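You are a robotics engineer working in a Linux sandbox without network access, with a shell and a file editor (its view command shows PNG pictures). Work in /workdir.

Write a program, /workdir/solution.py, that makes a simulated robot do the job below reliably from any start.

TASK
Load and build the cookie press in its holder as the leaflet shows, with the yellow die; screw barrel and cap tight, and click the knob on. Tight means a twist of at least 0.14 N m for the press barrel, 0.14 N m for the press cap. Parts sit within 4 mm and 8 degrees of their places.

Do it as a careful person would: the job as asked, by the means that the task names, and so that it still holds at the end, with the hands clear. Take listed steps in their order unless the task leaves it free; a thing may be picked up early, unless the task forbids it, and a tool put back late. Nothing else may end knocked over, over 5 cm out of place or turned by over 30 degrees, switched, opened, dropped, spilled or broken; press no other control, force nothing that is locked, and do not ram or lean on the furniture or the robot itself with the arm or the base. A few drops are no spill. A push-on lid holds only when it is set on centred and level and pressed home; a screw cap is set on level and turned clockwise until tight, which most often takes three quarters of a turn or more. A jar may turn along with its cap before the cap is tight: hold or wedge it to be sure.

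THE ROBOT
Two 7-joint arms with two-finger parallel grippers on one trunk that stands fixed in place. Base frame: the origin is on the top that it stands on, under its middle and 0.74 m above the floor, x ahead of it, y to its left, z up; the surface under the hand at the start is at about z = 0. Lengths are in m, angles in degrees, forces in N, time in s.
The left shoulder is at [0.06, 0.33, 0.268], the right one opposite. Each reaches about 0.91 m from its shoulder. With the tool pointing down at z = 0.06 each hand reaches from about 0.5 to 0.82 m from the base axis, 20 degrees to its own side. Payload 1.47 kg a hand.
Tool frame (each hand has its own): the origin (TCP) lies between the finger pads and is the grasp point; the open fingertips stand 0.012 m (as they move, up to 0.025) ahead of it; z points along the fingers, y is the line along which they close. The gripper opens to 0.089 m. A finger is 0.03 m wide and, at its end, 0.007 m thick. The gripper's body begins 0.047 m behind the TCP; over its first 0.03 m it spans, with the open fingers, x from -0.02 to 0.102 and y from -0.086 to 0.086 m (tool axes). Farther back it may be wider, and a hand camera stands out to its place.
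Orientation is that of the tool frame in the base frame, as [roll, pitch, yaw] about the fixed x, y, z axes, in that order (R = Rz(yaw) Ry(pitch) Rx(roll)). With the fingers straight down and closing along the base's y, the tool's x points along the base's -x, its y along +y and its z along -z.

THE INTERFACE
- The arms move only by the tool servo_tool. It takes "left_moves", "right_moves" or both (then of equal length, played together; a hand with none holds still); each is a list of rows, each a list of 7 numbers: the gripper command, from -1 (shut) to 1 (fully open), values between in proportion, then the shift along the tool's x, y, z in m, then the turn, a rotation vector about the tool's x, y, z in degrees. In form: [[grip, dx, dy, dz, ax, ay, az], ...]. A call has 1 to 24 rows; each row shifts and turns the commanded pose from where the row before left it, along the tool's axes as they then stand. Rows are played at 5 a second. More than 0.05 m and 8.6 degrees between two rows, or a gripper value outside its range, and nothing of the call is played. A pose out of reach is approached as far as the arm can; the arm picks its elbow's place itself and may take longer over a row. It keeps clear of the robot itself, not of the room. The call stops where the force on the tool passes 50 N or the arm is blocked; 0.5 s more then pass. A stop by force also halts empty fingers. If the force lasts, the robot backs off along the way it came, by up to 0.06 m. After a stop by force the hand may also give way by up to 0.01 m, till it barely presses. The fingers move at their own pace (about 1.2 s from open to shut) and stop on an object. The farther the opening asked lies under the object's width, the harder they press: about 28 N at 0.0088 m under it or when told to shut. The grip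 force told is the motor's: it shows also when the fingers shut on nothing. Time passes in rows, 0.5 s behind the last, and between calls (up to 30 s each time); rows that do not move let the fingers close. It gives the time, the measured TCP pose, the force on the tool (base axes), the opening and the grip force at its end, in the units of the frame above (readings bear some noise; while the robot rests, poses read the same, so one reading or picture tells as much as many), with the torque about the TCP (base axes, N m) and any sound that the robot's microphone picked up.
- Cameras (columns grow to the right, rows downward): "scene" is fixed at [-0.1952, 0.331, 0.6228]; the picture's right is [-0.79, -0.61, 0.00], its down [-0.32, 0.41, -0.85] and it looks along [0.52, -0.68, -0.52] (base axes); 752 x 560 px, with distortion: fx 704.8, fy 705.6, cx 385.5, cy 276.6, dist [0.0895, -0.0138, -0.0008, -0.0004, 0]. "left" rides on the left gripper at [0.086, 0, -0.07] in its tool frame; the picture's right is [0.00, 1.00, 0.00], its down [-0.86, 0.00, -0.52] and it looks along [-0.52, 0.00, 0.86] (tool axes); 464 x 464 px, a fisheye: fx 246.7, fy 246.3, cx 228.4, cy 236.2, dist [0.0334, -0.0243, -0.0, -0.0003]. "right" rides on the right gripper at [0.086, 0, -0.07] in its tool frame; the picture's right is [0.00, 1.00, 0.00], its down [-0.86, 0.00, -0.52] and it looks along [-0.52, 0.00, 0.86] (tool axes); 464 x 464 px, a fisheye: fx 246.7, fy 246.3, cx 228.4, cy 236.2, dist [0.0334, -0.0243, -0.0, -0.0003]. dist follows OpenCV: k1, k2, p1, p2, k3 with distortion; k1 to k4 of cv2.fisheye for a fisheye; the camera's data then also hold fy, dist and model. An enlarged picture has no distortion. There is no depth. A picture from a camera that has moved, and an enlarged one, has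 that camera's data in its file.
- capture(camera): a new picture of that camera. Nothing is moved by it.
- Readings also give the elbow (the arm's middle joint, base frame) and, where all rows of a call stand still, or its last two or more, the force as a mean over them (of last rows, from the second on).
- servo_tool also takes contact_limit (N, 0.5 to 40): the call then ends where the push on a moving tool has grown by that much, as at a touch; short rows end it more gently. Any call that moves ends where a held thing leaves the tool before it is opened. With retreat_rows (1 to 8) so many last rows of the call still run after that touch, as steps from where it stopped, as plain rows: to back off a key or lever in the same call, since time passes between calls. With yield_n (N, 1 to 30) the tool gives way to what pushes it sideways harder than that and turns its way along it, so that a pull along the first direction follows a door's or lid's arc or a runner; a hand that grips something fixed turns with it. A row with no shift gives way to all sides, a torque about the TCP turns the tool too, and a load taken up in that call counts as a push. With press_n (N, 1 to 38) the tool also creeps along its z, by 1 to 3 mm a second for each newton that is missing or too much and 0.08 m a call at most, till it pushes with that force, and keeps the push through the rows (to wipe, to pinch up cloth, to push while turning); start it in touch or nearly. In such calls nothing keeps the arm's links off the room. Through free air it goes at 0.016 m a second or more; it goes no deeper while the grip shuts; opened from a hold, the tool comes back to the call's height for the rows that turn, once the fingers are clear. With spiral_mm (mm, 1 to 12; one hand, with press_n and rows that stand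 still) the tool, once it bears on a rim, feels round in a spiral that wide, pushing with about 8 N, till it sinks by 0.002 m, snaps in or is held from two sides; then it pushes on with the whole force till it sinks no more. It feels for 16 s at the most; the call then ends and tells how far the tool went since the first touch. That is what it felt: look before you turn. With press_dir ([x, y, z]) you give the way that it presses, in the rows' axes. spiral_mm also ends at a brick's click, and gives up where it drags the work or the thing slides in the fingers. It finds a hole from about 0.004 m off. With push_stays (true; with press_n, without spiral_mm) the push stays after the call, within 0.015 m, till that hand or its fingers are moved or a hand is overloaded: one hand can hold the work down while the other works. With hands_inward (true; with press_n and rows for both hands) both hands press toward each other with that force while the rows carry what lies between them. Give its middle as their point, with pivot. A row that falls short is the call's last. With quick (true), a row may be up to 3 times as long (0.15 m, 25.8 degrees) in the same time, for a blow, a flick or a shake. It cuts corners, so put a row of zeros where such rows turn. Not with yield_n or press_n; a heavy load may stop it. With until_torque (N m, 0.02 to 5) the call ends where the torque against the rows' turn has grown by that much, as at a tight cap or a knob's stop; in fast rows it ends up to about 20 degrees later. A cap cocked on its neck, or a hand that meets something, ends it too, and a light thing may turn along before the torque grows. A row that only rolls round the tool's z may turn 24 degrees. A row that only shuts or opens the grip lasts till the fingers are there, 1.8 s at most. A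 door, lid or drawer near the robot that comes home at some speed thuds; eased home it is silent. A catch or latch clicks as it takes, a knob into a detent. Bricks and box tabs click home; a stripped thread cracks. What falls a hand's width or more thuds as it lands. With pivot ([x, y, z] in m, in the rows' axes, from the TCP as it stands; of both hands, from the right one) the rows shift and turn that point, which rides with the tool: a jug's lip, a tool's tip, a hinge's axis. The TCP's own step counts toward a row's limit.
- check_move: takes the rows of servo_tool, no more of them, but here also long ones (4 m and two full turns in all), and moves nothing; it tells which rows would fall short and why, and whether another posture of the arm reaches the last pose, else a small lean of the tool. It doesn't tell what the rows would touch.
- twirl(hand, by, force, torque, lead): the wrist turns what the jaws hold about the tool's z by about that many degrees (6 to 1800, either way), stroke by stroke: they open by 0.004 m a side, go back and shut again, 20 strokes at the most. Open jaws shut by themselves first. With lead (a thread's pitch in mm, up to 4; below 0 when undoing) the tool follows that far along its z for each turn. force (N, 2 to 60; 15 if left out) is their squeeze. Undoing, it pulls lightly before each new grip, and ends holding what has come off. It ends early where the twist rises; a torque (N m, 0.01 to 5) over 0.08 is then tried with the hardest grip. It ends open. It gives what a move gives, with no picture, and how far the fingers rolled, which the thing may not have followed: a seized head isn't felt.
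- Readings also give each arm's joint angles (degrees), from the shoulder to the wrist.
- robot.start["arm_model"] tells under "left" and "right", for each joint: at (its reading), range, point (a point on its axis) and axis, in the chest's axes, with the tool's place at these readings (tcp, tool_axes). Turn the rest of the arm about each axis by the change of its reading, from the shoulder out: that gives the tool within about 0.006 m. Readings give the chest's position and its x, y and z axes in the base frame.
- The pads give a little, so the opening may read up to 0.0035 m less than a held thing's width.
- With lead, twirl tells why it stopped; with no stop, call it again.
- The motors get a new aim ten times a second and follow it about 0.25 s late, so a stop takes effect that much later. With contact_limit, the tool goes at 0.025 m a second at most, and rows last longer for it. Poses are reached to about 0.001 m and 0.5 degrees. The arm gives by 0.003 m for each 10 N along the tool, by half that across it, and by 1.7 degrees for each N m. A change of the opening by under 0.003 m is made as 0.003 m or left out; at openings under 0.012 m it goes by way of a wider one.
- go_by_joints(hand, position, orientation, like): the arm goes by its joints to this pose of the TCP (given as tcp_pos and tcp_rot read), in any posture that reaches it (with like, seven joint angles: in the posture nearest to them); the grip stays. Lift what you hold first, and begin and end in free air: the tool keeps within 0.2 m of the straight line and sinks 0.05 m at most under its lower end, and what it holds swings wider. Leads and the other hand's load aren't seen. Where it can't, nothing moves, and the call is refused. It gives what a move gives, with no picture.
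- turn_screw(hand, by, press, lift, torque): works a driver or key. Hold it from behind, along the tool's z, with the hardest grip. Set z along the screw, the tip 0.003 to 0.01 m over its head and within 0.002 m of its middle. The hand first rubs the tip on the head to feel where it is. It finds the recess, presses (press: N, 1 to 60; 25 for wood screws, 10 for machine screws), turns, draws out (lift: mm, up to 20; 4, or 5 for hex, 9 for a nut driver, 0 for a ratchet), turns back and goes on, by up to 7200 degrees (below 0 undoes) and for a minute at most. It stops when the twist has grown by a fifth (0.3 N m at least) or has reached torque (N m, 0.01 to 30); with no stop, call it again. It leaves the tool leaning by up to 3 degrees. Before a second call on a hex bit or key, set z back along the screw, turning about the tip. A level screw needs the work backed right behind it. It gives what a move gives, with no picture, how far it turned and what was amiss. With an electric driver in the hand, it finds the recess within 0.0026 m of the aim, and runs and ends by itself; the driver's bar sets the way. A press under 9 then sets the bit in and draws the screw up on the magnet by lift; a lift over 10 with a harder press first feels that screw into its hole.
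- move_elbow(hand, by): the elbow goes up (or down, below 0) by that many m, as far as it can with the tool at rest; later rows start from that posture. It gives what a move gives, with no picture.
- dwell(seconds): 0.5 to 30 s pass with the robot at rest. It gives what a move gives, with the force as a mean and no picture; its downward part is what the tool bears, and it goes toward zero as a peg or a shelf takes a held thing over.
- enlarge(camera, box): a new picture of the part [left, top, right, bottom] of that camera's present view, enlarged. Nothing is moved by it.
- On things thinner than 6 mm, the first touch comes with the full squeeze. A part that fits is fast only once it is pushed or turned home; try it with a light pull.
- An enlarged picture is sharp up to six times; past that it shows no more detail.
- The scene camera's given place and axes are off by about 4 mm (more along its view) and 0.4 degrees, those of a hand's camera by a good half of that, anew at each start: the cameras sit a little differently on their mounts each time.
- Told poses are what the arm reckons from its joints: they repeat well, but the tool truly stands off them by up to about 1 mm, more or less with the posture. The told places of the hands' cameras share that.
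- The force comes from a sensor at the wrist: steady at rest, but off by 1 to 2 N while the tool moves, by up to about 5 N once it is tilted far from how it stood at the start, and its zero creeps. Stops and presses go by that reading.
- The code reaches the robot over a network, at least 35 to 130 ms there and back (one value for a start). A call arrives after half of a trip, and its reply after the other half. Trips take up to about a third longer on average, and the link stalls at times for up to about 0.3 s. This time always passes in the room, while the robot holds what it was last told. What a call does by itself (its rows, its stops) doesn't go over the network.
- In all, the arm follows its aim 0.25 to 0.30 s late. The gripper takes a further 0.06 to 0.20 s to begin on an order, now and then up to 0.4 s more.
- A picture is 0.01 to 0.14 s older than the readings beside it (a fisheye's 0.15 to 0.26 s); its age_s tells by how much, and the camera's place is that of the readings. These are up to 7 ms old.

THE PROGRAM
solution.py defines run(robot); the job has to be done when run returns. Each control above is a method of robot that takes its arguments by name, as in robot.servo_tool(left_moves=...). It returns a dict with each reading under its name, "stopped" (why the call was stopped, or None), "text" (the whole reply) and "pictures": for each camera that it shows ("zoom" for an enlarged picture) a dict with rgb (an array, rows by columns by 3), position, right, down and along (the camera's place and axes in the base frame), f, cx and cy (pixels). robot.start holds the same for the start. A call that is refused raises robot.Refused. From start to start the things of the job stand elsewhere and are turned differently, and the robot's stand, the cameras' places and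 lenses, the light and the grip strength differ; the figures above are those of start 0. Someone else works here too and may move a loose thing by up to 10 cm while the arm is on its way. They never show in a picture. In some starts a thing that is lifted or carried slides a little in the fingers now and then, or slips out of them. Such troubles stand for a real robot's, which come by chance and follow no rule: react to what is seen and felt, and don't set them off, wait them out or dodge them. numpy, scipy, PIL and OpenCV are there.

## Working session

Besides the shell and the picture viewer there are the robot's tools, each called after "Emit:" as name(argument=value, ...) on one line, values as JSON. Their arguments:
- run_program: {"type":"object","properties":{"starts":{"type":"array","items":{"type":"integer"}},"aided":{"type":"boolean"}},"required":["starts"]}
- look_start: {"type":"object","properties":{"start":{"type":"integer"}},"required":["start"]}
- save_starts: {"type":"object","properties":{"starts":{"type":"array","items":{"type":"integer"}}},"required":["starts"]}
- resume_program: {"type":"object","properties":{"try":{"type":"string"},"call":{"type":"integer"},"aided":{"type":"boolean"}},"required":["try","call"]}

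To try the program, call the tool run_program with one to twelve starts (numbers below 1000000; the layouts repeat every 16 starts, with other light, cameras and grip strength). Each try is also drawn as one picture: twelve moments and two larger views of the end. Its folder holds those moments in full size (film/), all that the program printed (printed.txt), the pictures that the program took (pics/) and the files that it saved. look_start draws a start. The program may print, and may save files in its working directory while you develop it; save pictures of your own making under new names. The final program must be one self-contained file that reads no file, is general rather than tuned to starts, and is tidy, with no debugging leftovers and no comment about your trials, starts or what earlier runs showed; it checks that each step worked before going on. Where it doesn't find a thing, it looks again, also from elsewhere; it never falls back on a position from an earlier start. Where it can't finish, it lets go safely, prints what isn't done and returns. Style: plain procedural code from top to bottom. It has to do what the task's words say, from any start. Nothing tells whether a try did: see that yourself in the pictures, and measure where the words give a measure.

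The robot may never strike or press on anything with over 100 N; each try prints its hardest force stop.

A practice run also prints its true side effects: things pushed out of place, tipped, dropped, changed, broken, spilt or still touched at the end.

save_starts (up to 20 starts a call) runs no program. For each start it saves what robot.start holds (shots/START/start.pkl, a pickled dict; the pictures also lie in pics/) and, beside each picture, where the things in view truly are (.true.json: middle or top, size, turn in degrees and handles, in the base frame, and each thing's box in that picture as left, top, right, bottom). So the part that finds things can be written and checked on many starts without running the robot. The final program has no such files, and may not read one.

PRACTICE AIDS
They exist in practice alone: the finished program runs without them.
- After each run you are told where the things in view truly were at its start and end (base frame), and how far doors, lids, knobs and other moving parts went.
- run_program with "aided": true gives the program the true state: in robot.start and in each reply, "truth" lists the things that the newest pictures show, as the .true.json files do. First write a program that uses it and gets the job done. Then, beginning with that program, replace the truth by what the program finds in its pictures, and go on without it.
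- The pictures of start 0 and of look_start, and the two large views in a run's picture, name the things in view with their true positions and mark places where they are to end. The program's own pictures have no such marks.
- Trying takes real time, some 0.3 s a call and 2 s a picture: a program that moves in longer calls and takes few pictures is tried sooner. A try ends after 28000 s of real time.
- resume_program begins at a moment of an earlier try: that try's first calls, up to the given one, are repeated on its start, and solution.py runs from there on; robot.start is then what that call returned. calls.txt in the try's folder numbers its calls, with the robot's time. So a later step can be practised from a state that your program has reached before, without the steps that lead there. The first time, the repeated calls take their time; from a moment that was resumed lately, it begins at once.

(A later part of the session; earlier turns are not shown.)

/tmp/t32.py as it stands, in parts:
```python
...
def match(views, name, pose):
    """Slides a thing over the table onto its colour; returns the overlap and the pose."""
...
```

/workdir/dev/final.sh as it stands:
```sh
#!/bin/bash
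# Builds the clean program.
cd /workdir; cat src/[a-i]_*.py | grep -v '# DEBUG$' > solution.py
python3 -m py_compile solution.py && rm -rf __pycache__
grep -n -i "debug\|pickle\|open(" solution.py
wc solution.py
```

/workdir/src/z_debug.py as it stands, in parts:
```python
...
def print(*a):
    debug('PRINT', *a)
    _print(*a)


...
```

View /workdir/v/a.png

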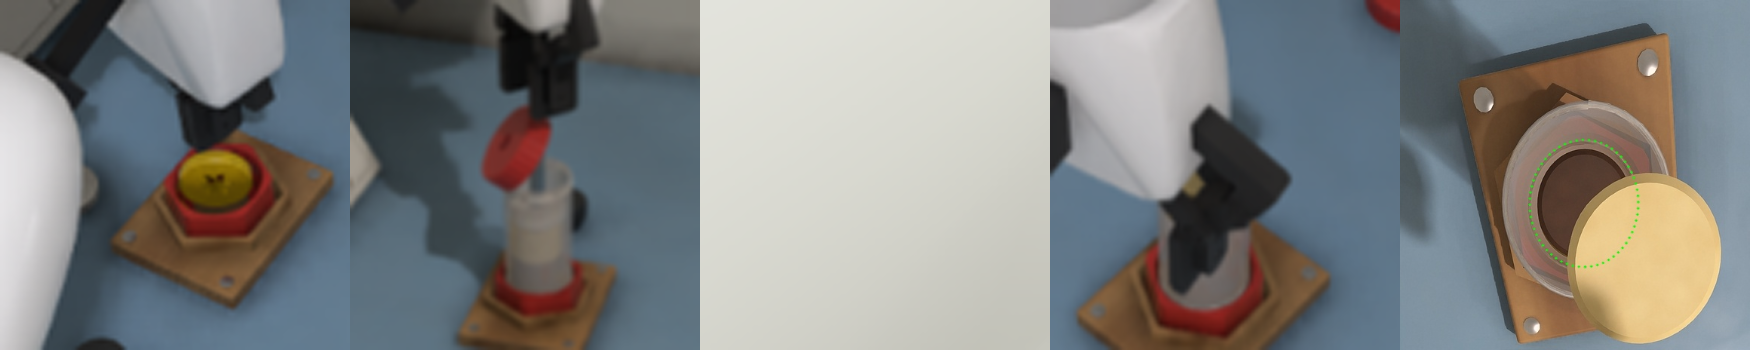

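```bash
cd /workdir && python3 - <<'E'
import glob,re
for f in sorted(glob.glob('runs/0[345]*/log.txt')):
    L=open(f).read().split('\n')
    for i,l in enumerate(L):
        if 'has slipped out' in l:
            prev=[]
            for k in range(i-1,-1,-1):
                prev.append(L[k])
                if 'gripped' in L[k] or '====' in L[k]: break
            if any('INJECTED' in p for p in prev): continue
            n=lambda s:int(re.match(r'\[(\d+)',s).group(1))
            st=[p for p in prev if 'left the tool' in p]
            print(f[5:17],l.split('PRINT')[1][5:12],'calls since grip',n(l)-n(prev[-1]),'| stop at',[n(p)-n(prev[-1]) for p in st],[p.split()[2] for p in st],'| hold' if any('truth hold' in p for p in prev) else '', 'lowered' if any('lowered' in p for p in prev) else '', 'setdown' if any('set down' in p for p in prev) else '')
E
```

```text
033_start12/ barrel  calls since grip 2 | stop at [1] ['servo_tool']   
033_start7/l barrel  calls since grip 2 | stop at [1] ['servo_tool']   
037_start5/l barrel  calls since grip 2 | stop at [1] ['servo_tool']   
042_start102 knob ha calls since grip 7 | stop at [4] ['go_by_joints']   
042_start105 ring ha calls since grip 7 | stop at [7] ['servo_tool']   
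042_start105 die has calls since grip 2 | stop at [1] ['servo_tool']   
042_start109 cap has calls since grip 2 | stop at [1] ['servo_tool']   
043_start0/l barrel  calls since grip 2 | stop at [1] ['servo_tool']   
043_start12/ barrel  calls since grip 2 | stop at [1] ['servo_tool']   
043_start2/l barrel  calls since grip 2 | stop at [1] ['servo_tool']   
045_start202 knob ha calls since grip 4 | stop at [] []   
045_start206 ring ha calls since grip 2 | stop at [2] ['go_by_joints']   
045_start206 ring ha calls since grip 8 | stop at [5] ['go_by_joints']   
045_start206 ring ha calls since grip 9 | stop at [3] ['go_by_joints']   
045_start206 ring ha calls since grip 6 | stop at [5] ['servo_tool'] | hold  setdown
045_start207 ring ha calls since grip 3 | stop at [3] ['go_by_joints']   
048_start322 ring ha calls since grip 2 | stop at [1] ['servo_tool']   
048_start323 barrel  calls since grip 2 | stop at [2] ['go_by_joints']   
048_start326 vanilla calls since grip 10 | stop at [2] ['go_by_joints']   
048_start332 barrel  calls since grip 2 | stop at [1] ['servo_tool']   
048_start332 piston  calls since grip 2 | stop at [1] ['servo_tool']   
048_start334 barrel  calls since grip 2 | stop at [2] ['go_by_joints']   
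048_start334 cocoa h calls since grip 10 | stop at [1] ['servo_tool']   
048_start334 cap has calls since grip 2 | stop at [1] ['servo_tool']   
054_start322 barrel  calls since grip 2 | stop at [2] ['go_by_joints']   
054_start323 barrel  calls since grip 2 | stop at [1] ['servo_tool']   
054_start324 piston  calls since grip 3 | stop at [3] ['go_by_joints']   
054_start326 barrel  calls since grip 21 | stop at [21] ['servo_tool'] | hold lowered setdown
054_start328 barrel  calls since grip 2 | stop at [1] ['servo_tool']   
054_start328 piston  calls since grip 2 | stop at [1] ['servo_tool']   
054_start328 cap has calls since grip 9 | stop at [2] ['go_by_joints']   
054_start334 die has calls since grip 2 | stop at [1] ['servo_tool']   
055_start341 barrel  calls since grip 13 | stop at [] [] | hold lowered 
055_start346 vanilla calls since grip 9 | stop at [] []   
```

```bash
cd /workdir && dev/final.sh && awk 'length>120' solution.py; python3 -m pyflakes solution.py 2>/dev/null; diff dev/final_051.py solution.py; mkdir -p src_056 && cp src/*.py src_056/ && cp solution.py dev/final_056.py
```

```text
 2010 12318 94573 solution.py
716,717c716,719
<     for foot, radius in [(S["arm"][hand]["foot"], 0.068) for hand in HANDS] + [(np.zeros(3), 0.058)]:
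<         free &= np.linalg.norm(cells[:, 0] - foot, axis=1) > radius
---
>     bases = [S["arm"][hand]["foot"] for hand in HANDS]
>     plugs = [base - [0.06, 0, 0] for base in bases]
>     for middle, radius in zip(bases + plugs + [np.zeros(3)], (0.068, 0.068, 0.05, 0.05, 0.058)):
>         free &= np.linalg.norm(cells[:, 0] - middle, axis=1) > radius
722c724
<     """Masks the part of a picture that has anything but the worktop behind it."""
---
>     """Masks the part of a picture that has anything but the worktop behind it; a long search takes in the holder."""
726c728
<     behind = sample(S["worktop"].astype(np.float32), cells)
---
>     behind = sample((S["worktop"] | (S["plate"] & (S["looks"] > 3))).astype(np.float32), cells)
859a862,867
> def seems_foreign(middle):
>     """Whether a place is far from the job, or was taken by something else while no part was missing."""
>     far = any(np.linalg.norm(middle[:2] - holder[:2]) > 0.5 for holder in S["holder"].values())
>     return far or gap_to_posts(middle[None, None], np.zeros(1), S["foreign"])[0] < 0
> 
> 
866c874
<             score -= 0.2 * (gap_to_posts(middle[None, None], np.zeros(1), S["foreign"])[0] < 0)
---
>             score -= 0.2 * seems_foreign(middle)
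1094a1103,1108
> def perch(name):
>     """How much higher than on the table a part's top may be, if it lies on the holder or leans on the press."""
>     near = np.linalg.norm(middle_of(name, S["things"][name])[:2] - S["holder"]["right"][:2]) < 0.06
>     return near * (0.028 if name == "die" else 0.014)
> 
> 
1108c1122
<     p = np.r_[body.mean(0)[:2], body[:, 2].max()] - tips
---
>     p = np.r_[body.mean(0)[:2], body[:, 2].max() + perch(name)] - tips
1214a1229,1239
> def plan_calibration(hand, p):
>     """The elbow's swivel at which the hand can turn round a place and reach farthest down, with those postures."""
>     R = np.array([tool_axes(yaw) for yaw in np.arange(0.0, 360, 15)])
>     for rises in ((-0.07, 0.12, 0), (-0.04, 0.12, 0), (0,), (0.04,), (0.08,)):
>         choices = {s: ways_down(hand, p, R, FULL_OPENING, all_posts(), rises, [s]) for s in SWIVELS}
>         swivel = max(SWIVELS, key=lambda s: len(choices[s]) - abs(s) / 10)
>         if len(choices[swivel]) >= 10:
>             break
>     return swivel, sorted((q for _, _, q in choices[swivel]), key=lambda q: q[6])
> 
> 
1218,1221c1243
<     R = np.array([tool_axes(yaw) for yaw in np.arange(0.0, 360, 15)])
<     choices = {s: ways_down(hand, p, R, FULL_OPENING, all_posts(), (-0.07, 0.12, 0), [s]) for s in SWIVELS}
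<     swivel = max(SWIVELS, key=lambda s: len(choices[s]) - abs(s) / 10)
<     ways = sorted((q for _, _, q in choices[swivel]), key=lambda q: q[6])
---
>     swivel, ways = plan_calibration(hand, p)
1253c1275,1276
<     S["worktop"] &= np.any(np.abs((GRID - p) @ R[:, :2]) > [0.043, 0.053], axis=2)
---
>     S["plate"] = np.all(np.abs((GRID - p) @ R[:, :2]) < [0.043, 0.053], axis=2)
>     S["worktop"] &= ~S["plate"]
1298a1322,1327
> def shows_hollow(view, middle):
>     """Whether a cap with its middle here has its hollow side up, whose steps show as rings of shade."""
>     circles = middle + solid([(radius, 0.008) for radius in np.arange(0.009, 0.0245, 0.0005)]).reshape(-1, 60, 3)
>     return np.percentile(np.ptp(sample(log_colour(view)[..., 0], project(view, circles)), axis=0), 20) > 0.14
> 
> 
1306a1336,1337
>     if name == "cap" and is_upright(pose) and shows_hollow(view, middle_of(name, pose)):
>         pose = turned_over(name, pose)
1352a1384
>         S["fallen_in"] = np.linalg.norm(held_pose(hand)[0][:2] - S["holder"][hand][:2]) < 0.03
1357a1390,1394
> def note_trouble(name, pose, weight):
>     """Keeps count of where a part couldn't be taken; at a weight of 1 in all, it is drawn away from there."""
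>     S["troubles"].append((middle_of(name, pose), weight))
> 
> 
1371c1408
<         S["failed"].append(middle_of(name, expected))
---
>         note_trouble(name, expected, 0.5)
1378a1416
>         note_trouble(name, pose, 0.15)
1395c1433
<     S["failed"].append(middle_of(name, pose))
---
>     note_trouble(name, pose, 0.5)
1405c1443,1446
<     """Sets the held part on a free spot, with the tool at this lean; tells whether the hand is free."""
---
>     """Sets the held part on a free spot, with the tool at this lean; tells whether the hand is free.
> 
>     Where the part touches too high, something else has come to stand there, and another spot is tried.
>     """
1407,1411c1448,1459
<     plan = next((plan for plan in ways_to_set_down(hand, name, hold, lean, suits) if go(hand, plan["q"])), None)
<     if plan and still_holds(hand):
<         move(hand, plan["p"] + 0.025 * UP, plan["R"])
<         move(hand, plan["p"] - 0.008 * UP, plan["R"], pace=0.002, contact_limit=2)
<         if still_holds(hand):
---
>     for highest in (0.01, 0.02, HOVER):
>         plan = next((plan for plan in ways_to_set_down(hand, name, hold, lean, suits) if go(hand, plan["q"])), None)
>         if not (plan and still_holds(hand)):
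>             break
>         if not move(hand, plan["p"] + 0.025 * UP, plan["R"], pace=0.005, contact_limit=4):
>             move(hand, plan["p"] - 0.008 * UP, plan["R"], pace=0.002, contact_limit=2)
>         excess = tool_pose(hand)[0][2] - plan["p"][2]
>         if still_holds(hand) and excess > highest:
>             S["clutter"] = S["clutter"] + [(*middle_of(name, plan["pose"])[:2], 0.04, excess + 0.01)]
>             rise(hand, HOVER - excess)
>             continue
>         if S["held"]:
1413a1462
>         break
1430c1479,1480
<             if any(move(hand, p + height * UP, R, pace=0.004, contact_limit=2) for height in (0.006, -0.01)):
---
>             heights = (0.006, -0.01 - perch(name))
>             if any(move(hand, p + height * UP, R, pace=0.004, contact_limit=2) for height in heights):
1458,1460c1508,1510
<         failed = np.linalg.norm(np.reshape(S["failed"], (-1, 3)) - middle_of(name, S["things"][name]), axis=1) < 0.015
<         if failed.sum() >= 2:
<             S["failed"] = []
---
>         middle = middle_of(name, S["things"][name])
>         if sum(weight for place, weight in S["troubles"] if np.linalg.norm(place - middle) < 0.015) >= 1:
>             S["troubles"] = []
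1612,1619c1662,1667
< def stir_die(hand):
<     """Works a die that lies cocked in the ring toward its seat, in small circles of the fingertips on it."""
<     p, R = np.r_[S["holder"][hand][:2], TOP["die"][1] + tip_reach(0.0)], tool_pose(hand)[1]
<     if move(hand, p, R, pace=0.0015, contact_limit=3):
<         around = np.arange(0.0, 1081, 30)
<         radius = 0.004 * np.minimum(1, np.minimum(around, around[::-1]) / 120)
<         path = radius[:, None] * turn(UP, around + S["random"].uniform(0, 360))[:, :, 0]
<         play(hand, [np.r_[step, 0, 0, 0] for step in np.diff(path, axis=0)], press_n=4, contact_limit=12)
---
> def nudge_die(hand, direction):
>     """Slides a die that lies cocked in the ring a little one way with the fingertips, so that it may drop in."""
>     p = np.r_[S["holder"][hand][:2], TOP["die"][1] + tip_reach(0.0)]
>     if move(hand, p, pace=0.0015, contact_limit=3):
>         step = np.r_[0.0003 * turn(UP, direction)[:, 0], 0, 0, 0]
>         play(hand, [np.zeros(6)] * 3 + [step] * 14, press_n=4, contact_limit=8)
1730c1778,1779
<     station = put_in(name) if locate(name) else seek_in_press(name)
---
>     fallen_in, S["fallen_in"] = S["fallen_in"], False
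>     station = put_in(name) if not fallen_in and locate(name) else seek_in_press(name)
1738c1787
<     for _ in range(6):
---
>     for direction in (0, 180, 90, 270, 45, 225, 135, 315):
1740c1789
<             stir_die(hand)
---
>             nudge_die(hand, direction)
1905a1955
>         fallen_in=False,  # whether that part has just slipped out right over the press
1915a1966
>         troubles=[],  # places where the part couldn't be taken, each with a weight
1916a1968,1969
>         looks=0,  # how often the table has been searched for the part
>         plate=False,  # the cells of the map that the holder covers
1930c1983
<             S.update(shunned={hand: [] for hand in HANDS}, failed=[], blanks=[], looks=0)
---
>             S.update(shunned={hand: [] for hand in HANDS}, troubles=[], blanks=[], looks=0)
```

Emit:
run_program(starts=[344,412,413,414,415,416,417,418,419,420,421,422])

```text
start 344: the program ran to its end; ended at 868 s after 578 calls; force stops 0; side effects: none; picture: runs/056_start344/film.png
truly, at the start (base frame, m): press ring middle [0.135, -0.089, 0.011], turned 139.0 degrees; press die middle [0.331, -0.189, 0.004], turned -52.0 degrees; cocoa dough middle [0.366, -0.119, 0.014], turned 126.0 degrees; vanilla dough middle [0.247, -0.048, 0.014], turned 165.0 degrees; press piston middle [0.212, -0.297, 0.035], turned -79.0 degrees; press barrel middle [0.34, 0.064, 0.022], turned 100.0 degrees; press cap middle [0.029, -0.125, 0.008], turned 84.0 degrees; press knob middle [0.285, -0.489, 0.012], turned 4.0 degrees; leaflet middle [0.524, -0.185, 0.133], turned -90.0 degrees; press die middle [0.243, 0.01, 0.004], turned -90.0 degrees; round mould cup middle [0.308, 0.145, 0.015], turned -90.0 degrees; hexagon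 mould cup middle [0.228, 0.145, 0.015], turned -106.0 degrees; press die middle [0.158, 0.01, 0.004], turned -90.0 degrees; mould button middle [0.338, 0.23, 0.008], turned -90.0 degrees; square mould cup middle [0.148, 0.153, 0.015], turned -98.0 degrees
truly, at the end (base frame, m): press ring middle [0.228, -0.19, 0.023], turned 149.0 degrees; press die middle [0.228, -0.19, 0.02], turned -58.0 degrees; cocoa dough middle [0.227, -0.189, 0.038], turned 114.0 degrees; vanilla dough middle [0.227, -0.189, 0.066], turned 117.0 degrees; press piston middle [0.228, -0.189, 0.115], turned -50.0 degrees; press barrel middle [0.228, -0.19, 0.069], turned -54.0 degrees; press cap middle [0.228, -0.19, 0.111], turned -37.0 degrees; press knob middle [0.228, -0.189, 0.152], turned 34.0 degrees; leaflet middle [0.522, 0.34, 0.133], turned -90.0 degrees; mould button middle [0.338, 0.23, 0.008], turned -90.0 degrees; round mould cup middle [0.308, 0.145, 0.015], turned -90.0 degrees; square stamp middle [0.308, 0.527, 0.032], turned -81.0 degrees; hexagon mould cup middle [0.228, 0.145, 0.015], turned -106.0 degrees; mould spring middle [0.143, 0.33, 0.01], turned -90.0 degrees; mould button middle [0.143, 0.27, 0.008], turned -90.0 degrees; round stamp middle [0.228, 0.535, 0.032], turned -90.0 degrees
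The barrel's thread doesn't take; turning it end for end
Missed the barrel
The press is built.

start 412: the program ran to its end; ended at 776 s after 522 calls; force stops 0; side effects: none; picture: runs/056_start412/film.png
truly, at the start (base frame, m): press ring middle [0.187, -0.106, 0.011], turned 106.0 degrees; press die middle [0.228, -0.207, 0.004], turned 31.0 degrees; cocoa dough middle [0.261, -0.121, 0.014], turned 48.0 degrees; vanilla dough middle [0.35, -0.334, 0.014], turned 153.0 degrees; press piston middle [0.19, -0.297, 0.035], turned -140.0 degrees; press barrel middle [0.424, -0.29, 0.022], turned -109.0 degrees; press cap middle [0.457, -0.15, 0.008], turned 162.0 degrees; press knob middle [0.32, -0.468, 0.012], turned 90.0 degrees; press die middle [0.343, 0.01, 0.004], turned -90.0 degrees; press die middle [0.258, 0.01, 0.004], turned -90.0 degrees; leaflet middle [0.622, -0.19, 0.133], turned -90.0 degrees; round mould cup middle [0.408, 0.145, 0.015], turned -90.0 degrees; hexagon mould cup middle [0.328, 0.145, 0.015], turned -106.0 degrees; square mould cup middle [0.248, 0.153, 0.015], turned -98.0 degrees; mould button middle [0.438, 0.23, 0.008], turned -90.0 degrees; mould button middle [0.243, 0.212, 0.008], turned -90.0 degrees
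truly, at the end (base frame, m): press ring middle [0.328, -0.19, 0.023], turned 148.0 degrees; press die middle [0.327, -0.19, 0.02], turned 27.0 degrees; cocoa dough middle [0.328, -0.189, 0.038], turned 178.0 degrees; vanilla dough middle [0.329, -0.19, 0.066], turned 179.0 degrees; press piston middle [0.328, -0.189, 0.115], turned -156.0 degrees; press barrel middle [0.328, -0.19, 0.068], turned -70.0 degrees; press cap middle [0.328, -0.19, 0.11], turned 163.0 degrees; press knob middle [0.328, -0.189, 0.152], turned -46.0 degrees; leaflet middle [0.622, 0.34, 0.133], turned -90.0 degrees; mould button middle [0.438, 0.23, 0.008], turned -90.0 degrees; mould button middle [0.243, 0.27, 0.008], turned -90.0 degrees; round mould cup middle [0.408, 0.145, 0.015], turned -90.0 degrees; hexagon mould cup middle [0.328, 0.145, 0.015], turned -106.0 degrees; mould button middle [0.243, 0.212, 0.008], turned -90.0 degrees; square stamp middle [0.408, 0.527, 0.032], turned -81.0 degrees; round stamp middle [0.328, 0.535, 0.032], turned -90.0 degrees
The barrel's thread doesn't take; turning it end for end
The press is built.

start 413: the program ran to its end; ended at 733 s after 484 calls; force stops 0; side effects: none; picture: runs/056_start413/film.png
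truly, at the start (base frame, m): press ring middle [0.226, -0.184, 0.011], turned -114.0 degrees; press die middle [0.389, -0.341, 0.004], turned 28.0 degrees; cocoa dough middle [0.38, -0.086, 0.014], turned 154.0 degrees; vanilla dough middle [0.196, -0.423, 0.014], turned -13.0 degrees; press piston middle [0.239, -0.065, 0.035], turned -86.0 degrees; press barrel middle [0.447, -0.216, 0.022], turned 6.0 degrees; press cap middle [0.396, -0.43, 0.008], turned -58.0 degrees; press knob middle [0.288, -0.323, 0.012], turned 175.0 degrees; press die middle [0.343, 0.01, 0.004], turned -90.0 degrees; press die middle [0.258, 0.01, 0.004], turned -90.0 degrees; round mould cup middle [0.408, 0.145, 0.015], turned -90.0 degrees; leaflet middle [0.622, -0.19, 0.133], turned -90.0 degrees; hexagon mould cup middle [0.328, 0.145, 0.015], turned -106.0 degrees; square mould cup middle [0.248, 0.153, 0.015], turned -98.0 degrees; mould button middle [0.438, 0.23, 0.008], turned -90.0 degrees; mould button middle [0.243, 0.212, 0.008], turned -90.0 degrees
truly, at the end (base frame, m): press ring middle [0.328, -0.19, 0.023], turned -92.0 degrees; press die middle [0.328, -0.19, 0.02], turned 53.0 degrees; cocoa dough middle [0.329, -0.191, 0.038], turned 98.0 degrees; vanilla dough middle [0.327, -0.191, 0.066], turned 78.0 degrees; press piston middle [0.329, -0.19, 0.115], turned -87.0 degrees; press barrel middle [0.328, -0.19, 0.069], turned 4.0 degrees; press cap middle [0.328, -0.19, 0.111], turned 0.0 degrees; press knob middle [0.329, -0.19, 0.152], turned -170.0 degrees; leaflet middle [0.622, 0.34, 0.133], turned -90.0 degrees; mould button middle [0.438, 0.23, 0.008], turned -90.0 degrees; mould spring middle [0.243, 0.33, 0.01], turned -90.0 degrees; mould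 button middle [0.243, 0.27, 0.008], turned -90.0 degrees; round mould cup middle [0.408, 0.145, 0.015], turned -90.0 degrees; hexagon mould cup middle [0.328, 0.145, 0.015], turned -106.0 degrees; mould button middle [0.243, 0.212, 0.008], turned -90.0 degrees; square stamp middle [0.408, 0.527, 0.032], turned -81.0 degrees
The press is built.

start 414: the program ran to its end; ended at 919 s after 596 calls; force stops 0; side effects: none; picture: runs/056_start414/film.png
truly, at the start (base frame, m): press ring middle [0.19, -0.165, 0.011], turned 70.0 degrees; press die middle [0.365, -0.217, 0.004], turned -175.0 degrees; cocoa dough middle [0.395, -0.296, 0.014], turned -109.0 degrees; vanilla dough middle [0.209, -0.412, 0.014], turned -9.0 degrees; press piston middle [0.368, -0.003, 0.035], turned -54.0 degrees; press barrel middle [0.342, -0.09, 0.022], turned 93.0 degrees; press cap middle [0.327, -0.378, 0.008], turned -27.0 degrees; press knob middle [0.161, -0.083, 0.012], turned -115.0 degrees; leaflet middle [0.572, -0.14, 0.133], turned -90.0 degrees; press die middle [0.293, 0.06, 0.004], turned -90.0 degrees; round mould cup middle [0.358, 0.195, 0.015], turned -90.0 degrees; press die middle [0.208, 0.06, 0.004], turned -90.0 degrees; hexagon mould cup middle [0.278, 0.195, 0.015], turned -106.0 degrees
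truly, at the end (base frame, m): press ring middle [0.278, -0.14, 0.023], turned 89.0 degrees; press die middle [0.278, -0.14, 0.02], turned 167.0 degrees; cocoa dough middle [0.278, -0.139, 0.038], turned -96.0 degrees; vanilla dough middle [0.279, -0.141, 0.066], turned 29.0 degrees; press piston middle [0.277, -0.139, 0.115], turned -66.0 degrees; press barrel middle [0.278, -0.14, 0.069], turned -34.0 degrees; press cap middle [0.278, -0.14, 0.111], turned 23.0 degrees; press knob middle [0.277, -0.139, 0.152], turned -146.0 degrees; leaflet middle [0.572, 0.39, 0.133], turned -90.0 degrees; mould button middle [0.388, 0.28, 0.008], turned -90.0 degrees; round mould cup middle [0.358, 0.195, 0.015], turned -90.0 degrees; hexagon mould cup middle [0.278, 0.195, 0.015], turned -106.0 degrees; mould button middle [0.193, 0.32, 0.008], turned -90.0 degrees; mould button middle [0.193, 0.262, 0.008], turned -90.0 degrees; square mould cup middle [0.198, 0.203, 0.015], turned -98.0 degrees; square stamp middle [0.358, 0.577, 0.032], turned -81.0 degrees
The barrel's thread doesn't take; turning it end for end
The piston has slipped out
Looking for the piston
The press is built.

start 415: the program ran to its end; ended at 839 s after 555 calls; force stops 0; side effects: none; picture: runs/056_start415/film.png
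truly, at the start (base frame, m): press ring middle [0.182, -0.285, 0.011], turned 58.0 degrees; press die middle [0.389, -0.084, 0.004], turned -33.0 degrees; cocoa dough middle [0.288, -0.298, 0.014], turned -39.0 degrees; vanilla dough middle [0.215, -0.364, 0.014], turned -155.0 degrees; press piston middle [0.298, -0.409, 0.035], turned -51.0 degrees; press barrel middle [0.471, 0.009, 0.022], turned 93.0 degrees; press cap middle [0.195, -0.079, 0.008], turned -157.0 degrees; press knob middle [0.118, -0.424, 0.012], turned 62.0 degrees; press die middle [0.343, 0.01, 0.004], turned -90.0 degrees; press die middle [0.258, 0.01, 0.004], turned -90.0 degrees; round mould cup middle [0.408, 0.145, 0.015], turned -90.0 degrees; hexagon mould cup middle [0.328, 0.145, 0.015], turned -106.0 degrees; leaflet middle [0.583, -0.268, 0.133], turned -92.0 degrees; square mould cup middle [0.248, 0.153, 0.015], turned -98.0 degrees; mould button middle [0.438, 0.23, 0.008], turned -90.0 degrees; mould button middle [0.243, 0.212, 0.008], turned -90.0 degrees
truly, at the end (base frame, m): press ring middle [0.328, -0.19, 0.023], turned 29.0 degrees; press die middle [0.327, -0.189, 0.02], turned -32.0 degrees; cocoa dough middle [0.327, -0.189, 0.038], turned -21.0 degrees; vanilla dough middle [0.327, -0.189, 0.066], turned -92.0 degrees; press piston middle [0.328, -0.189, 0.115], turned 0.0 degrees; press barrel middle [0.328, -0.19, 0.069], turned 136.0 degrees; press cap middle [0.328, -0.19, 0.111], turned 173.0 degrees; press knob middle [0.328, -0.189, 0.152], turned 92.0 degrees; leaflet middle [0.622, 0.34, 0.133], turned -90.0 degrees; mould button middle [0.438, 0.23, 0.008], turned -90.0 degrees; mould spring middle [0.243, 0.33, 0.01], turned -90.0 degrees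; mould button middle [0.243, 0.27, 0.008], turned -90.0 degrees; round mould cup middle [0.408, 0.145, 0.015], turned -90.0 degrees; hexagon mould cup middle [0.328, 0.145, 0.015], turned -106.0 degrees; mould button middle [0.243, 0.212, 0.008], turned -90.0 degrees; square stamp middle [0.408, 0.527, 0.032], turned -81.0 degrees
Missed the barrel
Looking for the barrel
The press is built.

start 416: the program ran to its end; ended at 2697 s after 1545 calls; force stops 0; side effects: none; picture: runs/056_start416/film.png
truly, at the start (base frame, m): press ring middle [0.185, -0.293, 0.011], turned -126.0 degrees; press die middle [0.368, -0.064, 0.004], turned 123.0 degrees; cocoa dough middle [0.19, -0.15, 0.014], turned -85.0 degrees; vanilla dough middle [0.412, -0.24, 0.014], turned -43.0 degrees; press piston middle [0.399, -0.316, 0.035], turned -55.0 degrees; press barrel middle [0.457, 0.0, 0.022], turned 82.0 degrees; press cap middle [0.436, -0.16, 0.008], turned 4.0 degrees; press knob middle [0.142, -0.44, 0.012], turned -118.0 degrees; press die middle [0.343, 0.01, 0.004], turned -90.0 degrees; press die middle [0.258, 0.01, 0.004], turned -90.0 degrees; round mould cup middle [0.408, 0.145, 0.015], turned -90.0 degrees; hexagon mould cup middle [0.328, 0.145, 0.015], turned -106.0 degrees; leaflet middle [0.625, -0.188, 0.133], turned -90.0 degrees; square mould cup middle [0.248, 0.153, 0.015], turned -98.0 degrees; mould button middle [0.438, 0.23, 0.008], turned -90.0 degrees; mould button middle [0.243, 0.212, 0.008], turned -90.0 degrees
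truly, at the end (base frame, m): press ring middle [0.328, -0.19, 0.023], turned -90.0 degrees; press die middle [0.329, -0.189, 0.02], turned -83.0 degrees; cocoa dough middle [0.328, -0.19, 0.038], turned -68.0 degrees; vanilla dough middle [0.329, -0.188, 0.066], turned -60.0 degrees; press piston middle [0.328, -0.19, 0.115], turned -21.0 degrees; press barrel middle [0.328, -0.19, 0.068], turned -51.0 degrees; press cap middle [0.328, -0.19, 0.11], turned 5.0 degrees; press knob middle [0.328, -0.19, 0.152], turned 133.0 degrees; leaflet middle [0.622, 0.34, 0.133], turned -90.0 degrees; mould button middle [0.438, 0.23, 0.008], turned -90.0 degrees; mould button middle [0.243, 0.27, 0.008], turned -90.0 degrees; round mould cup middle [0.408, 0.145, 0.015], turned -90.0 degrees; hexagon mould cup middle [0.328, 0.145, 0.015], turned -106.0 degrees; mould button middle [0.243, 0.212, 0.008], turned -90.0 degrees; square stamp middle [0.408, 0.527, 0.032], turned -81.0 degrees; round stamp middle [0.328, 0.535, 0.032], turned -90.0 degrees
The die has slipped out
Looking for the die
Looking for the die
Looking for the die
Looking for the die
Looking for the die
Looking for the die
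Looking for the die
Looking for the die
Looking for the die
Looking for the die
Looking for the die
Looking for the die
Looking for the die
Looking for the die
Looking for the die
Looking for the die
The knob has slipped out
Looking for the knob
Drawing the knob into the open
Looking for the knob
The press is built.

start 417: the program ran to its end; ended at 840 s after 573 calls; force stops 0; side effects: none; picture: runs/056_start417/film.png
truly, at the start (base frame, m): press ring middle [0.216, -0.12, 0.011], turned -14.0 degrees; press die middle [0.305, -0.337, 0.004], turned -10.0 degrees; cocoa dough middle [0.418, -0.476, 0.014], turned 169.0 degrees; vanilla dough middle [0.229, -0.229, 0.014], turned 7.0 degrees; press piston middle [0.298, -0.492, 0.035], turned -47.0 degrees; press barrel middle [0.464, -0.188, 0.022], turned -6.0 degrees; press cap middle [0.386, -0.36, 0.008], turned 16.0 degrees; press knob middle [0.392, -0.094, 0.012], turned -23.0 degrees; press die middle [0.343, 0.01, 0.004], turned -90.0 degrees; leaflet middle [0.622, -0.19, 0.133], turned -90.0 degrees; round mould cup middle [0.408, 0.145, 0.015], turned -90.0 degrees; hexagon mould cup middle [0.328, 0.145, 0.015], turned -106.0 degrees; press die middle [0.258, 0.01, 0.004], turned -90.0 degrees; mould button middle [0.438, 0.23, 0.008], turned -90.0 degrees; square mould cup middle [0.248, 0.153, 0.015], turned -98.0 degrees; mould button middle [0.243, 0.212, 0.008], turned -90.0 degrees
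truly, at the end (base frame, m): press ring middle [0.328, -0.19, 0.023], turned -32.0 degrees; press die middle [0.328, -0.19, 0.02], turned 20.0 degrees; cocoa dough middle [0.327, -0.19, 0.038], turned -135.0 degrees; vanilla dough middle [0.329, -0.189, 0.066], turned 21.0 degrees; press piston middle [0.328, -0.189, 0.115], turned -4.0 degrees; press barrel middle [0.328, -0.19, 0.069], turned 88.0 degrees; press cap middle [0.328, -0.19, 0.111], turned 60.0 degrees; press knob middle [0.328, -0.189, 0.152], turned -38.0 degrees; leaflet middle [0.622, 0.34, 0.133], turned -90.0 degrees; mould button middle [0.438, 0.23, 0.008], turned -90.0 degrees; mould spring middle [0.243, 0.33, 0.01], turned -90.0 degrees; mould button middle [0.243, 0.27, 0.008], turned -90.0 degrees; round mould cup middle [0.408, 0.145, 0.015], turned -90.0 degrees; hexagon mould cup middle [0.328, 0.145, 0.015], turned -106.0 degrees; mould button middle [0.243, 0.212, 0.008], turned -90.0 degrees; square stamp middle [0.408, 0.527, 0.032], turned -81.0 degrees
The press is built.

start 418: the program ran to its end; ended at 764 s after 515 calls; force stops 0; side effects: none; picture: runs/056_start418/film.png
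truly, at the start (base frame, m): press ring middle [0.16, -0.442, 0.011], turned -18.0 degrees; press die middle [0.283, -0.394, 0.004], turned 157.0 degrees; cocoa dough middle [0.43, -0.28, 0.014], turned -14.0 degrees; vanilla dough middle [0.359, -0.458, 0.014], turned 14.0 degrees; press piston middle [0.142, -0.259, 0.035], turned 35.0 degrees; press barrel middle [0.417, -0.182, 0.022], turned 83.0 degrees; press cap middle [0.389, -0.56, 0.008], turned 155.0 degrees; press knob middle [0.419, -0.378, 0.012], turned 19.0 degrees; round mould cup middle [0.408, 0.045, 0.015], turned -90.0 degrees; mould button middle [0.438, 0.13, 0.008], turned -90.0 degrees; leaflet middle [0.614, -0.295, 0.133], turned -90.0 degrees; leaflet middle [0.622, 0.24, 0.133], turned -90.0 degrees; hexagon mould cup middle [0.328, 0.045, 0.015], turned -106.0 degrees; press die middle [0.343, -0.09, 0.004], turned -90.0 degrees; square mould cup middle [0.248, 0.053, 0.015], turned -98.0 degrees; press die middle [0.258, -0.09, 0.004], turned -90.0 degrees
truly, at the end (base frame, m): press ring middle [0.328, -0.29, 0.023], turned 89.0 degrees; press die middle [0.328, -0.289, 0.02], turned 153.0 degrees; cocoa dough middle [0.328, -0.289, 0.038], turned -5.0 degrees; vanilla dough middle [0.328, -0.288, 0.066], turned 45.0 degrees; press piston middle [0.328, -0.289, 0.115], turned -9.0 degrees; press barrel middle [0.328, -0.29, 0.069], turned 118.0 degrees; press cap middle [0.328, -0.29, 0.111], turned 111.0 degrees; press knob middle [0.328, -0.289, 0.152], turned -86.0 degrees; square stamp middle [0.408, 0.427, 0.032], turned -81.0 degrees; round stamp middle [0.328, 0.435, 0.032], turned -90.0 degrees; leaflet middle [0.622, 0.24, 0.133], turned -90.0 degrees; hexagon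 stamp middle [0.248, 0.435, 0.032], turned -72.0 degrees; mould spring middle [0.243, 0.23, 0.01], turned -90.0 degrees; mould button middle [0.438, 0.13, 0.008], turned -90.0 degrees; mould button middle [0.243, 0.17, 0.008], turned -90.0 degrees; mould button middle [0.243, 0.112, 0.008], turned -90.0 degrees
The barrel's thread doesn't take; turning it end for end
The press is built.

start 419: the program ran to its end; ended at 927 s after 590 calls; force stops 0; side effects: none; picture: runs/056_start419/film.png
truly, at the start (base frame, m): press ring middle [0.361, -0.457, 0.011], turned 60.0 degrees; press die middle [0.42, -0.227, 0.004], turned -25.0 degrees; cocoa dough middle [0.196, -0.367, 0.014], turned 43.0 degrees; vanilla dough middle [0.466, -0.484, 0.014], turned 154.0 degrees; press piston middle [0.274, -0.413, 0.035], turned 18.0 degrees; press barrel middle [0.439, -0.35, 0.022], turned -164.0 degrees; press cap middle [0.315, -0.176, 0.008], turned -61.0 degrees; press knob middle [0.134, -0.428, 0.012], turned -107.0 degrees; round mould cup middle [0.408, 0.045, 0.015], turned -90.0 degrees; hexagon mould cup middle [0.328, 0.045, 0.015], turned -106.0 degrees; press die middle [0.343, -0.09, 0.004], turned -90.0 degrees; mould button middle [0.438, 0.13, 0.008], turned -90.0 degrees; leaflet middle [0.622, -0.29, 0.133], turned -90.0 degrees; square mould cup middle [0.248, 0.053, 0.015], turned -98.0 degrees; press die middle [0.258, -0.09, 0.004], turned -90.0 degrees; leaflet middle [0.622, 0.24, 0.133], turned -90.0 degrees
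truly, at the end (base frame, m): press ring middle [0.328, -0.29, 0.023], turned 88.0 degrees; press die middle [0.328, -0.29, 0.02], turned -44.0 degrees; cocoa dough middle [0.328, -0.291, 0.038], turned -38.0 degrees; vanilla dough middle [0.329, -0.289, 0.066], turned -149.0 degrees; press piston middle [0.329, -0.29, 0.115], turned -82.0 degrees; press barrel middle [0.328, -0.29, 0.069], turned 46.0 degrees; press cap middle [0.328, -0.29, 0.111], turned -2.0 degrees; press knob middle [0.329, -0.29, 0.152], turned -63.0 degrees; square stamp middle [0.408, 0.427, 0.032], turned -81.0 degrees; round stamp middle [0.328, 0.435, 0.032], turned -90.0 degrees; leaflet middle [0.622, 0.24, 0.133], turned -90.0 degrees; hexagon stamp middle [0.248, 0.435, 0.032], turned -72.0 degrees; mould spring middle [0.243, 0.23, 0.01], turned -90.0 degrees; mould button middle [0.438, 0.13, 0.008], turned -90.0 degrees; mould button middle [0.243, 0.17, 0.008], turned -90.0 degrees; mould button middle [0.243, 0.112, 0.008], turned -90.0 degrees
The barrel's thread doesn't take; turning it end for end
The piston has slipped out
Looking for the piston
The press is built.

start 420: the program ran to its end; ended at 864 s after 537 calls; force stops 0; side effects: none; picture: runs/056_start420/film.png
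truly, at the start (base frame, m): press ring middle [0.206, -0.125, 0.011], turned -94.0 degrees; press die middle [0.295, -0.284, 0.004], turned 19.0 degrees; cocoa dough middle [0.419, -0.391, 0.014], turned 144.0 degrees; vanilla dough middle [0.316, -0.374, 0.014], turned -115.0 degrees; press piston middle [0.418, -0.159, 0.035], turned 175.0 degrees; press barrel middle [0.424, 0.078, 0.022], turned 172.0 degrees; press cap middle [0.09, -0.22, 0.008], turned 94.0 degrees; press knob middle [0.319, -0.066, 0.012], turned -6.0 degrees; press die middle [0.343, 0.01, 0.004], turned -90.0 degrees; round mould cup middle [0.408, 0.145, 0.015], turned -90.0 degrees; leaflet middle [0.602, -0.214, 0.133], turned -86.0 degrees; hexagon mould cup middle [0.328, 0.145, 0.015], turned -106.0 degrees; press die middle [0.258, 0.01, 0.004], turned -90.0 degrees; mould button middle [0.438, 0.23, 0.008], turned -90.0 degrees; square mould cup middle [0.248, 0.153, 0.015], turned -98.0 degrees; mould button middle [0.243, 0.212, 0.008], turned -90.0 degrees
truly, at the end (base frame, m): press ring middle [0.328, -0.19, 0.023], turned -92.0 degrees; press die middle [0.328, -0.19, 0.02], turned 47.0 degrees; cocoa dough middle [0.327, -0.19, 0.038], turned 177.0 degrees; vanilla dough middle [0.33, -0.189, 0.066], turned -88.0 degrees; press piston middle [0.328, -0.189, 0.115], turned 174.0 degrees; press barrel middle [0.328, -0.19, 0.069], turned -1.0 degrees; press cap middle [0.328, -0.19, 0.111], turned -176.0 degrees; press knob middle [0.328, -0.189, 0.152], turned -22.0 degrees; leaflet middle [0.622, 0.34, 0.133], turned -90.0 degrees; mould button middle [0.438, 0.23, 0.008], turned -90.0 degrees; mould spring middle [0.243, 0.33, 0.01], turned -90.0 degrees; mould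 button middle [0.243, 0.27, 0.008], turned -90.0 degrees; round mould cup middle [0.408, 0.145, 0.015], turned -90.0 degrees; hexagon mould cup middle [0.328, 0.145, 0.015], turned -106.0 degrees; mould button middle [0.243, 0.212, 0.008], turned -90.0 degrees; square stamp middle [0.408, 0.527, 0.032], turned -81.0 degrees
The barrel's thread doesn't take; turning it end for end
The press is built.

start 421: the program ran to its end; ended at 720 s after 481 calls; force stops 0; side effects: none; picture: runs/056_start421/film.png
truly, at the start (base frame, m): press ring middle [0.189, -0.07, 0.011], turned -123.0 degrees; press die middle [0.181, -0.31, 0.004], turned 64.0 degrees; cocoa dough middle [0.458, -0.259, 0.014], turned 133.0 degrees; vanilla dough middle [0.279, -0.399, 0.014], turned -164.0 degrees; press piston middle [0.453, -0.331, 0.035], turned -34.0 degrees; press barrel middle [0.301, -0.072, 0.022], turned 72.0 degrees; press cap middle [0.358, -0.43, 0.008], turned -169.0 degrees; press knob middle [0.441, -0.038, 0.012], turned -160.0 degrees; leaflet middle [0.603, -0.192, 0.133], turned -90.0 degrees; press die middle [0.343, 0.01, 0.004], turned -90.0 degrees; round mould cup middle [0.408, 0.145, 0.015], turned -90.0 degrees; press die middle [0.258, 0.01, 0.004], turned -90.0 degrees; hexagon mould cup middle [0.328, 0.145, 0.015], turned -106.0 degrees; square mould cup middle [0.248, 0.153, 0.015], turned -98.0 degrees; mould button middle [0.438, 0.23, 0.008], turned -90.0 degrees; mould button middle [0.243, 0.212, 0.008], turned -90.0 degrees
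truly, at the end (base frame, m): press ring middle [0.328, -0.19, 0.023], turned -150.0 degrees; press die middle [0.328, -0.19, 0.02], turned 33.0 degrees; cocoa dough middle [0.328, -0.188, 0.038], turned 102.0 degrees; vanilla dough middle [0.326, -0.19, 0.066], turned -122.0 degrees; press piston middle [0.327, -0.189, 0.115], turned -2.0 degrees; press barrel middle [0.328, -0.19, 0.069], turned 64.0 degrees; press cap middle [0.328, -0.19, 0.111], turned -127.0 degrees; press knob middle [0.327, -0.189, 0.152], turned 159.0 degrees; leaflet middle [0.622, 0.34, 0.133], turned -90.0 degrees; mould button middle [0.438, 0.23, 0.008], turned -90.0 degrees; mould spring middle [0.243, 0.33, 0.01], turned -90.0 degrees; mould button middle [0.243, 0.27, 0.008], turned -90.0 degrees; round mould cup middle [0.408, 0.145, 0.015], turned -90.0 degrees; hexagon mould cup middle [0.328, 0.145, 0.015], turned -106.0 degrees; mould button middle [0.243, 0.212, 0.008], turned -90.0 degrees; square stamp middle [0.408, 0.527, 0.032], turned -81.0 degrees
The press is built.

start 422: the program ran to its end; ended at 890 s after 587 calls; force stops 0; side effects: none; picture: runs/056_start422/film.png
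truly, at the start (base frame, m): press ring middle [0.376, 0.081, 0.011], turned -56.0 degrees; press die middle [0.246, -0.017, 0.004], turned 32.0 degrees; cocoa dough middle [0.141, -0.128, 0.014], turned 84.0 degrees; vanilla dough middle [0.275, -0.44, 0.014], turned -123.0 degrees; press piston middle [0.357, -0.309, 0.035], turned 135.0 degrees; press barrel middle [0.393, -0.225, 0.022], turned -149.0 degrees; press cap middle [0.405, -0.127, 0.008], turned 128.0 degrees; press knob middle [0.337, 0.0, 0.012], turned 51.0 degrees; leaflet middle [0.572, -0.14, 0.133], turned -90.0 degrees; press die middle [0.293, 0.06, 0.004], turned -90.0 degrees; round mould cup middle [0.358, 0.195, 0.015], turned -90.0 degrees; hexagon mould cup middle [0.278, 0.195, 0.015], turned -106.0 degrees; press die middle [0.208, 0.06, 0.004], turned -90.0 degrees; mould button middle [0.388, 0.28, 0.008], turned -90.0 degrees; square mould cup middle [0.198, 0.203, 0.015], turned -98.0 degrees
truly, at the end (base frame, m): press ring middle [0.278, -0.14, 0.023], turned -92.0 degrees; press die middle [0.278, -0.14, 0.02], turned -13.0 degrees; cocoa dough middle [0.279, -0.139, 0.038], turned 91.0 degrees; vanilla dough middle [0.278, -0.14, 0.066], turned 83.0 degrees; press piston middle [0.278, -0.139, 0.115], turned 151.0 degrees; press barrel middle [0.278, -0.14, 0.069], turned 28.0 degrees; press cap middle [0.278, -0.14, 0.111], turned 113.0 degrees; press knob middle [0.278, -0.139, 0.152], turned 5.0 degrees; leaflet middle [0.572, 0.39, 0.133], turned -90.0 degrees; mould button middle [0.388, 0.28, 0.008], turned -90.0 degrees; round mould cup middle [0.358, 0.195, 0.015], turned -90.0 degrees; hexagon mould cup middle [0.278, 0.195, 0.015], turned -106.0 degrees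; mould button middle [0.193, 0.32, 0.008], turned -90.0 degrees; mould button middle [0.193, 0.262, 0.008], turned -90.0 degrees; square mould cup middle [0.198, 0.203, 0.015], turned -98.0 degrees; square stamp middle [0.358, 0.577, 0.032], turned -81.0 degrees
The barrel's thread doesn't take; turning it end for end
Missed the cocoa
Looking for the cocoa
The press is built.
```

```bash
cd /workdir; cmp solution.py dev/final_056.py && echo same; python3 - <<'E'
import cv2,numpy as np,glob,json
out=[];out2=[]
for s in (344,412,413,414,415,416,417,418,419,420,421,422):
    d=f'/workdir/runs/056_start{s}'
    f=cv2.imread(d+'/film.png'); 
    if s==344: print(f.shape, sorted(glob.glob(d+'/film/*'))[-3:])
    im=cv2.imread(sorted(glob.glob(d+'/film/*'))[-1])
    im=cv2.resize(im,(448,280)); cv2.putText(im,str(s),(5,20),0,0.7,(0,255,255),2); out.append(im)
cv2.imwrite('/workdir/v/a.png',np.vstack([np.hstack(out[k:k+4]) for k in (0,4,8)]))
E
cat runs/056_start416/printed.txt | tail -8
```

```text
same
(1000, 1280, 3) ['/workdir/runs/056_start344/film/09_660s.png', '/workdir/runs/056_start344/film/10_773s.png', '/workdir/runs/056_start344/film/11_868s.png']
Looking for the die
Looking for the die
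Looking for the die
The knob has slipped out
Looking for the knob
Drawing the knob into the open
Looking for the knob
The press is built.
```

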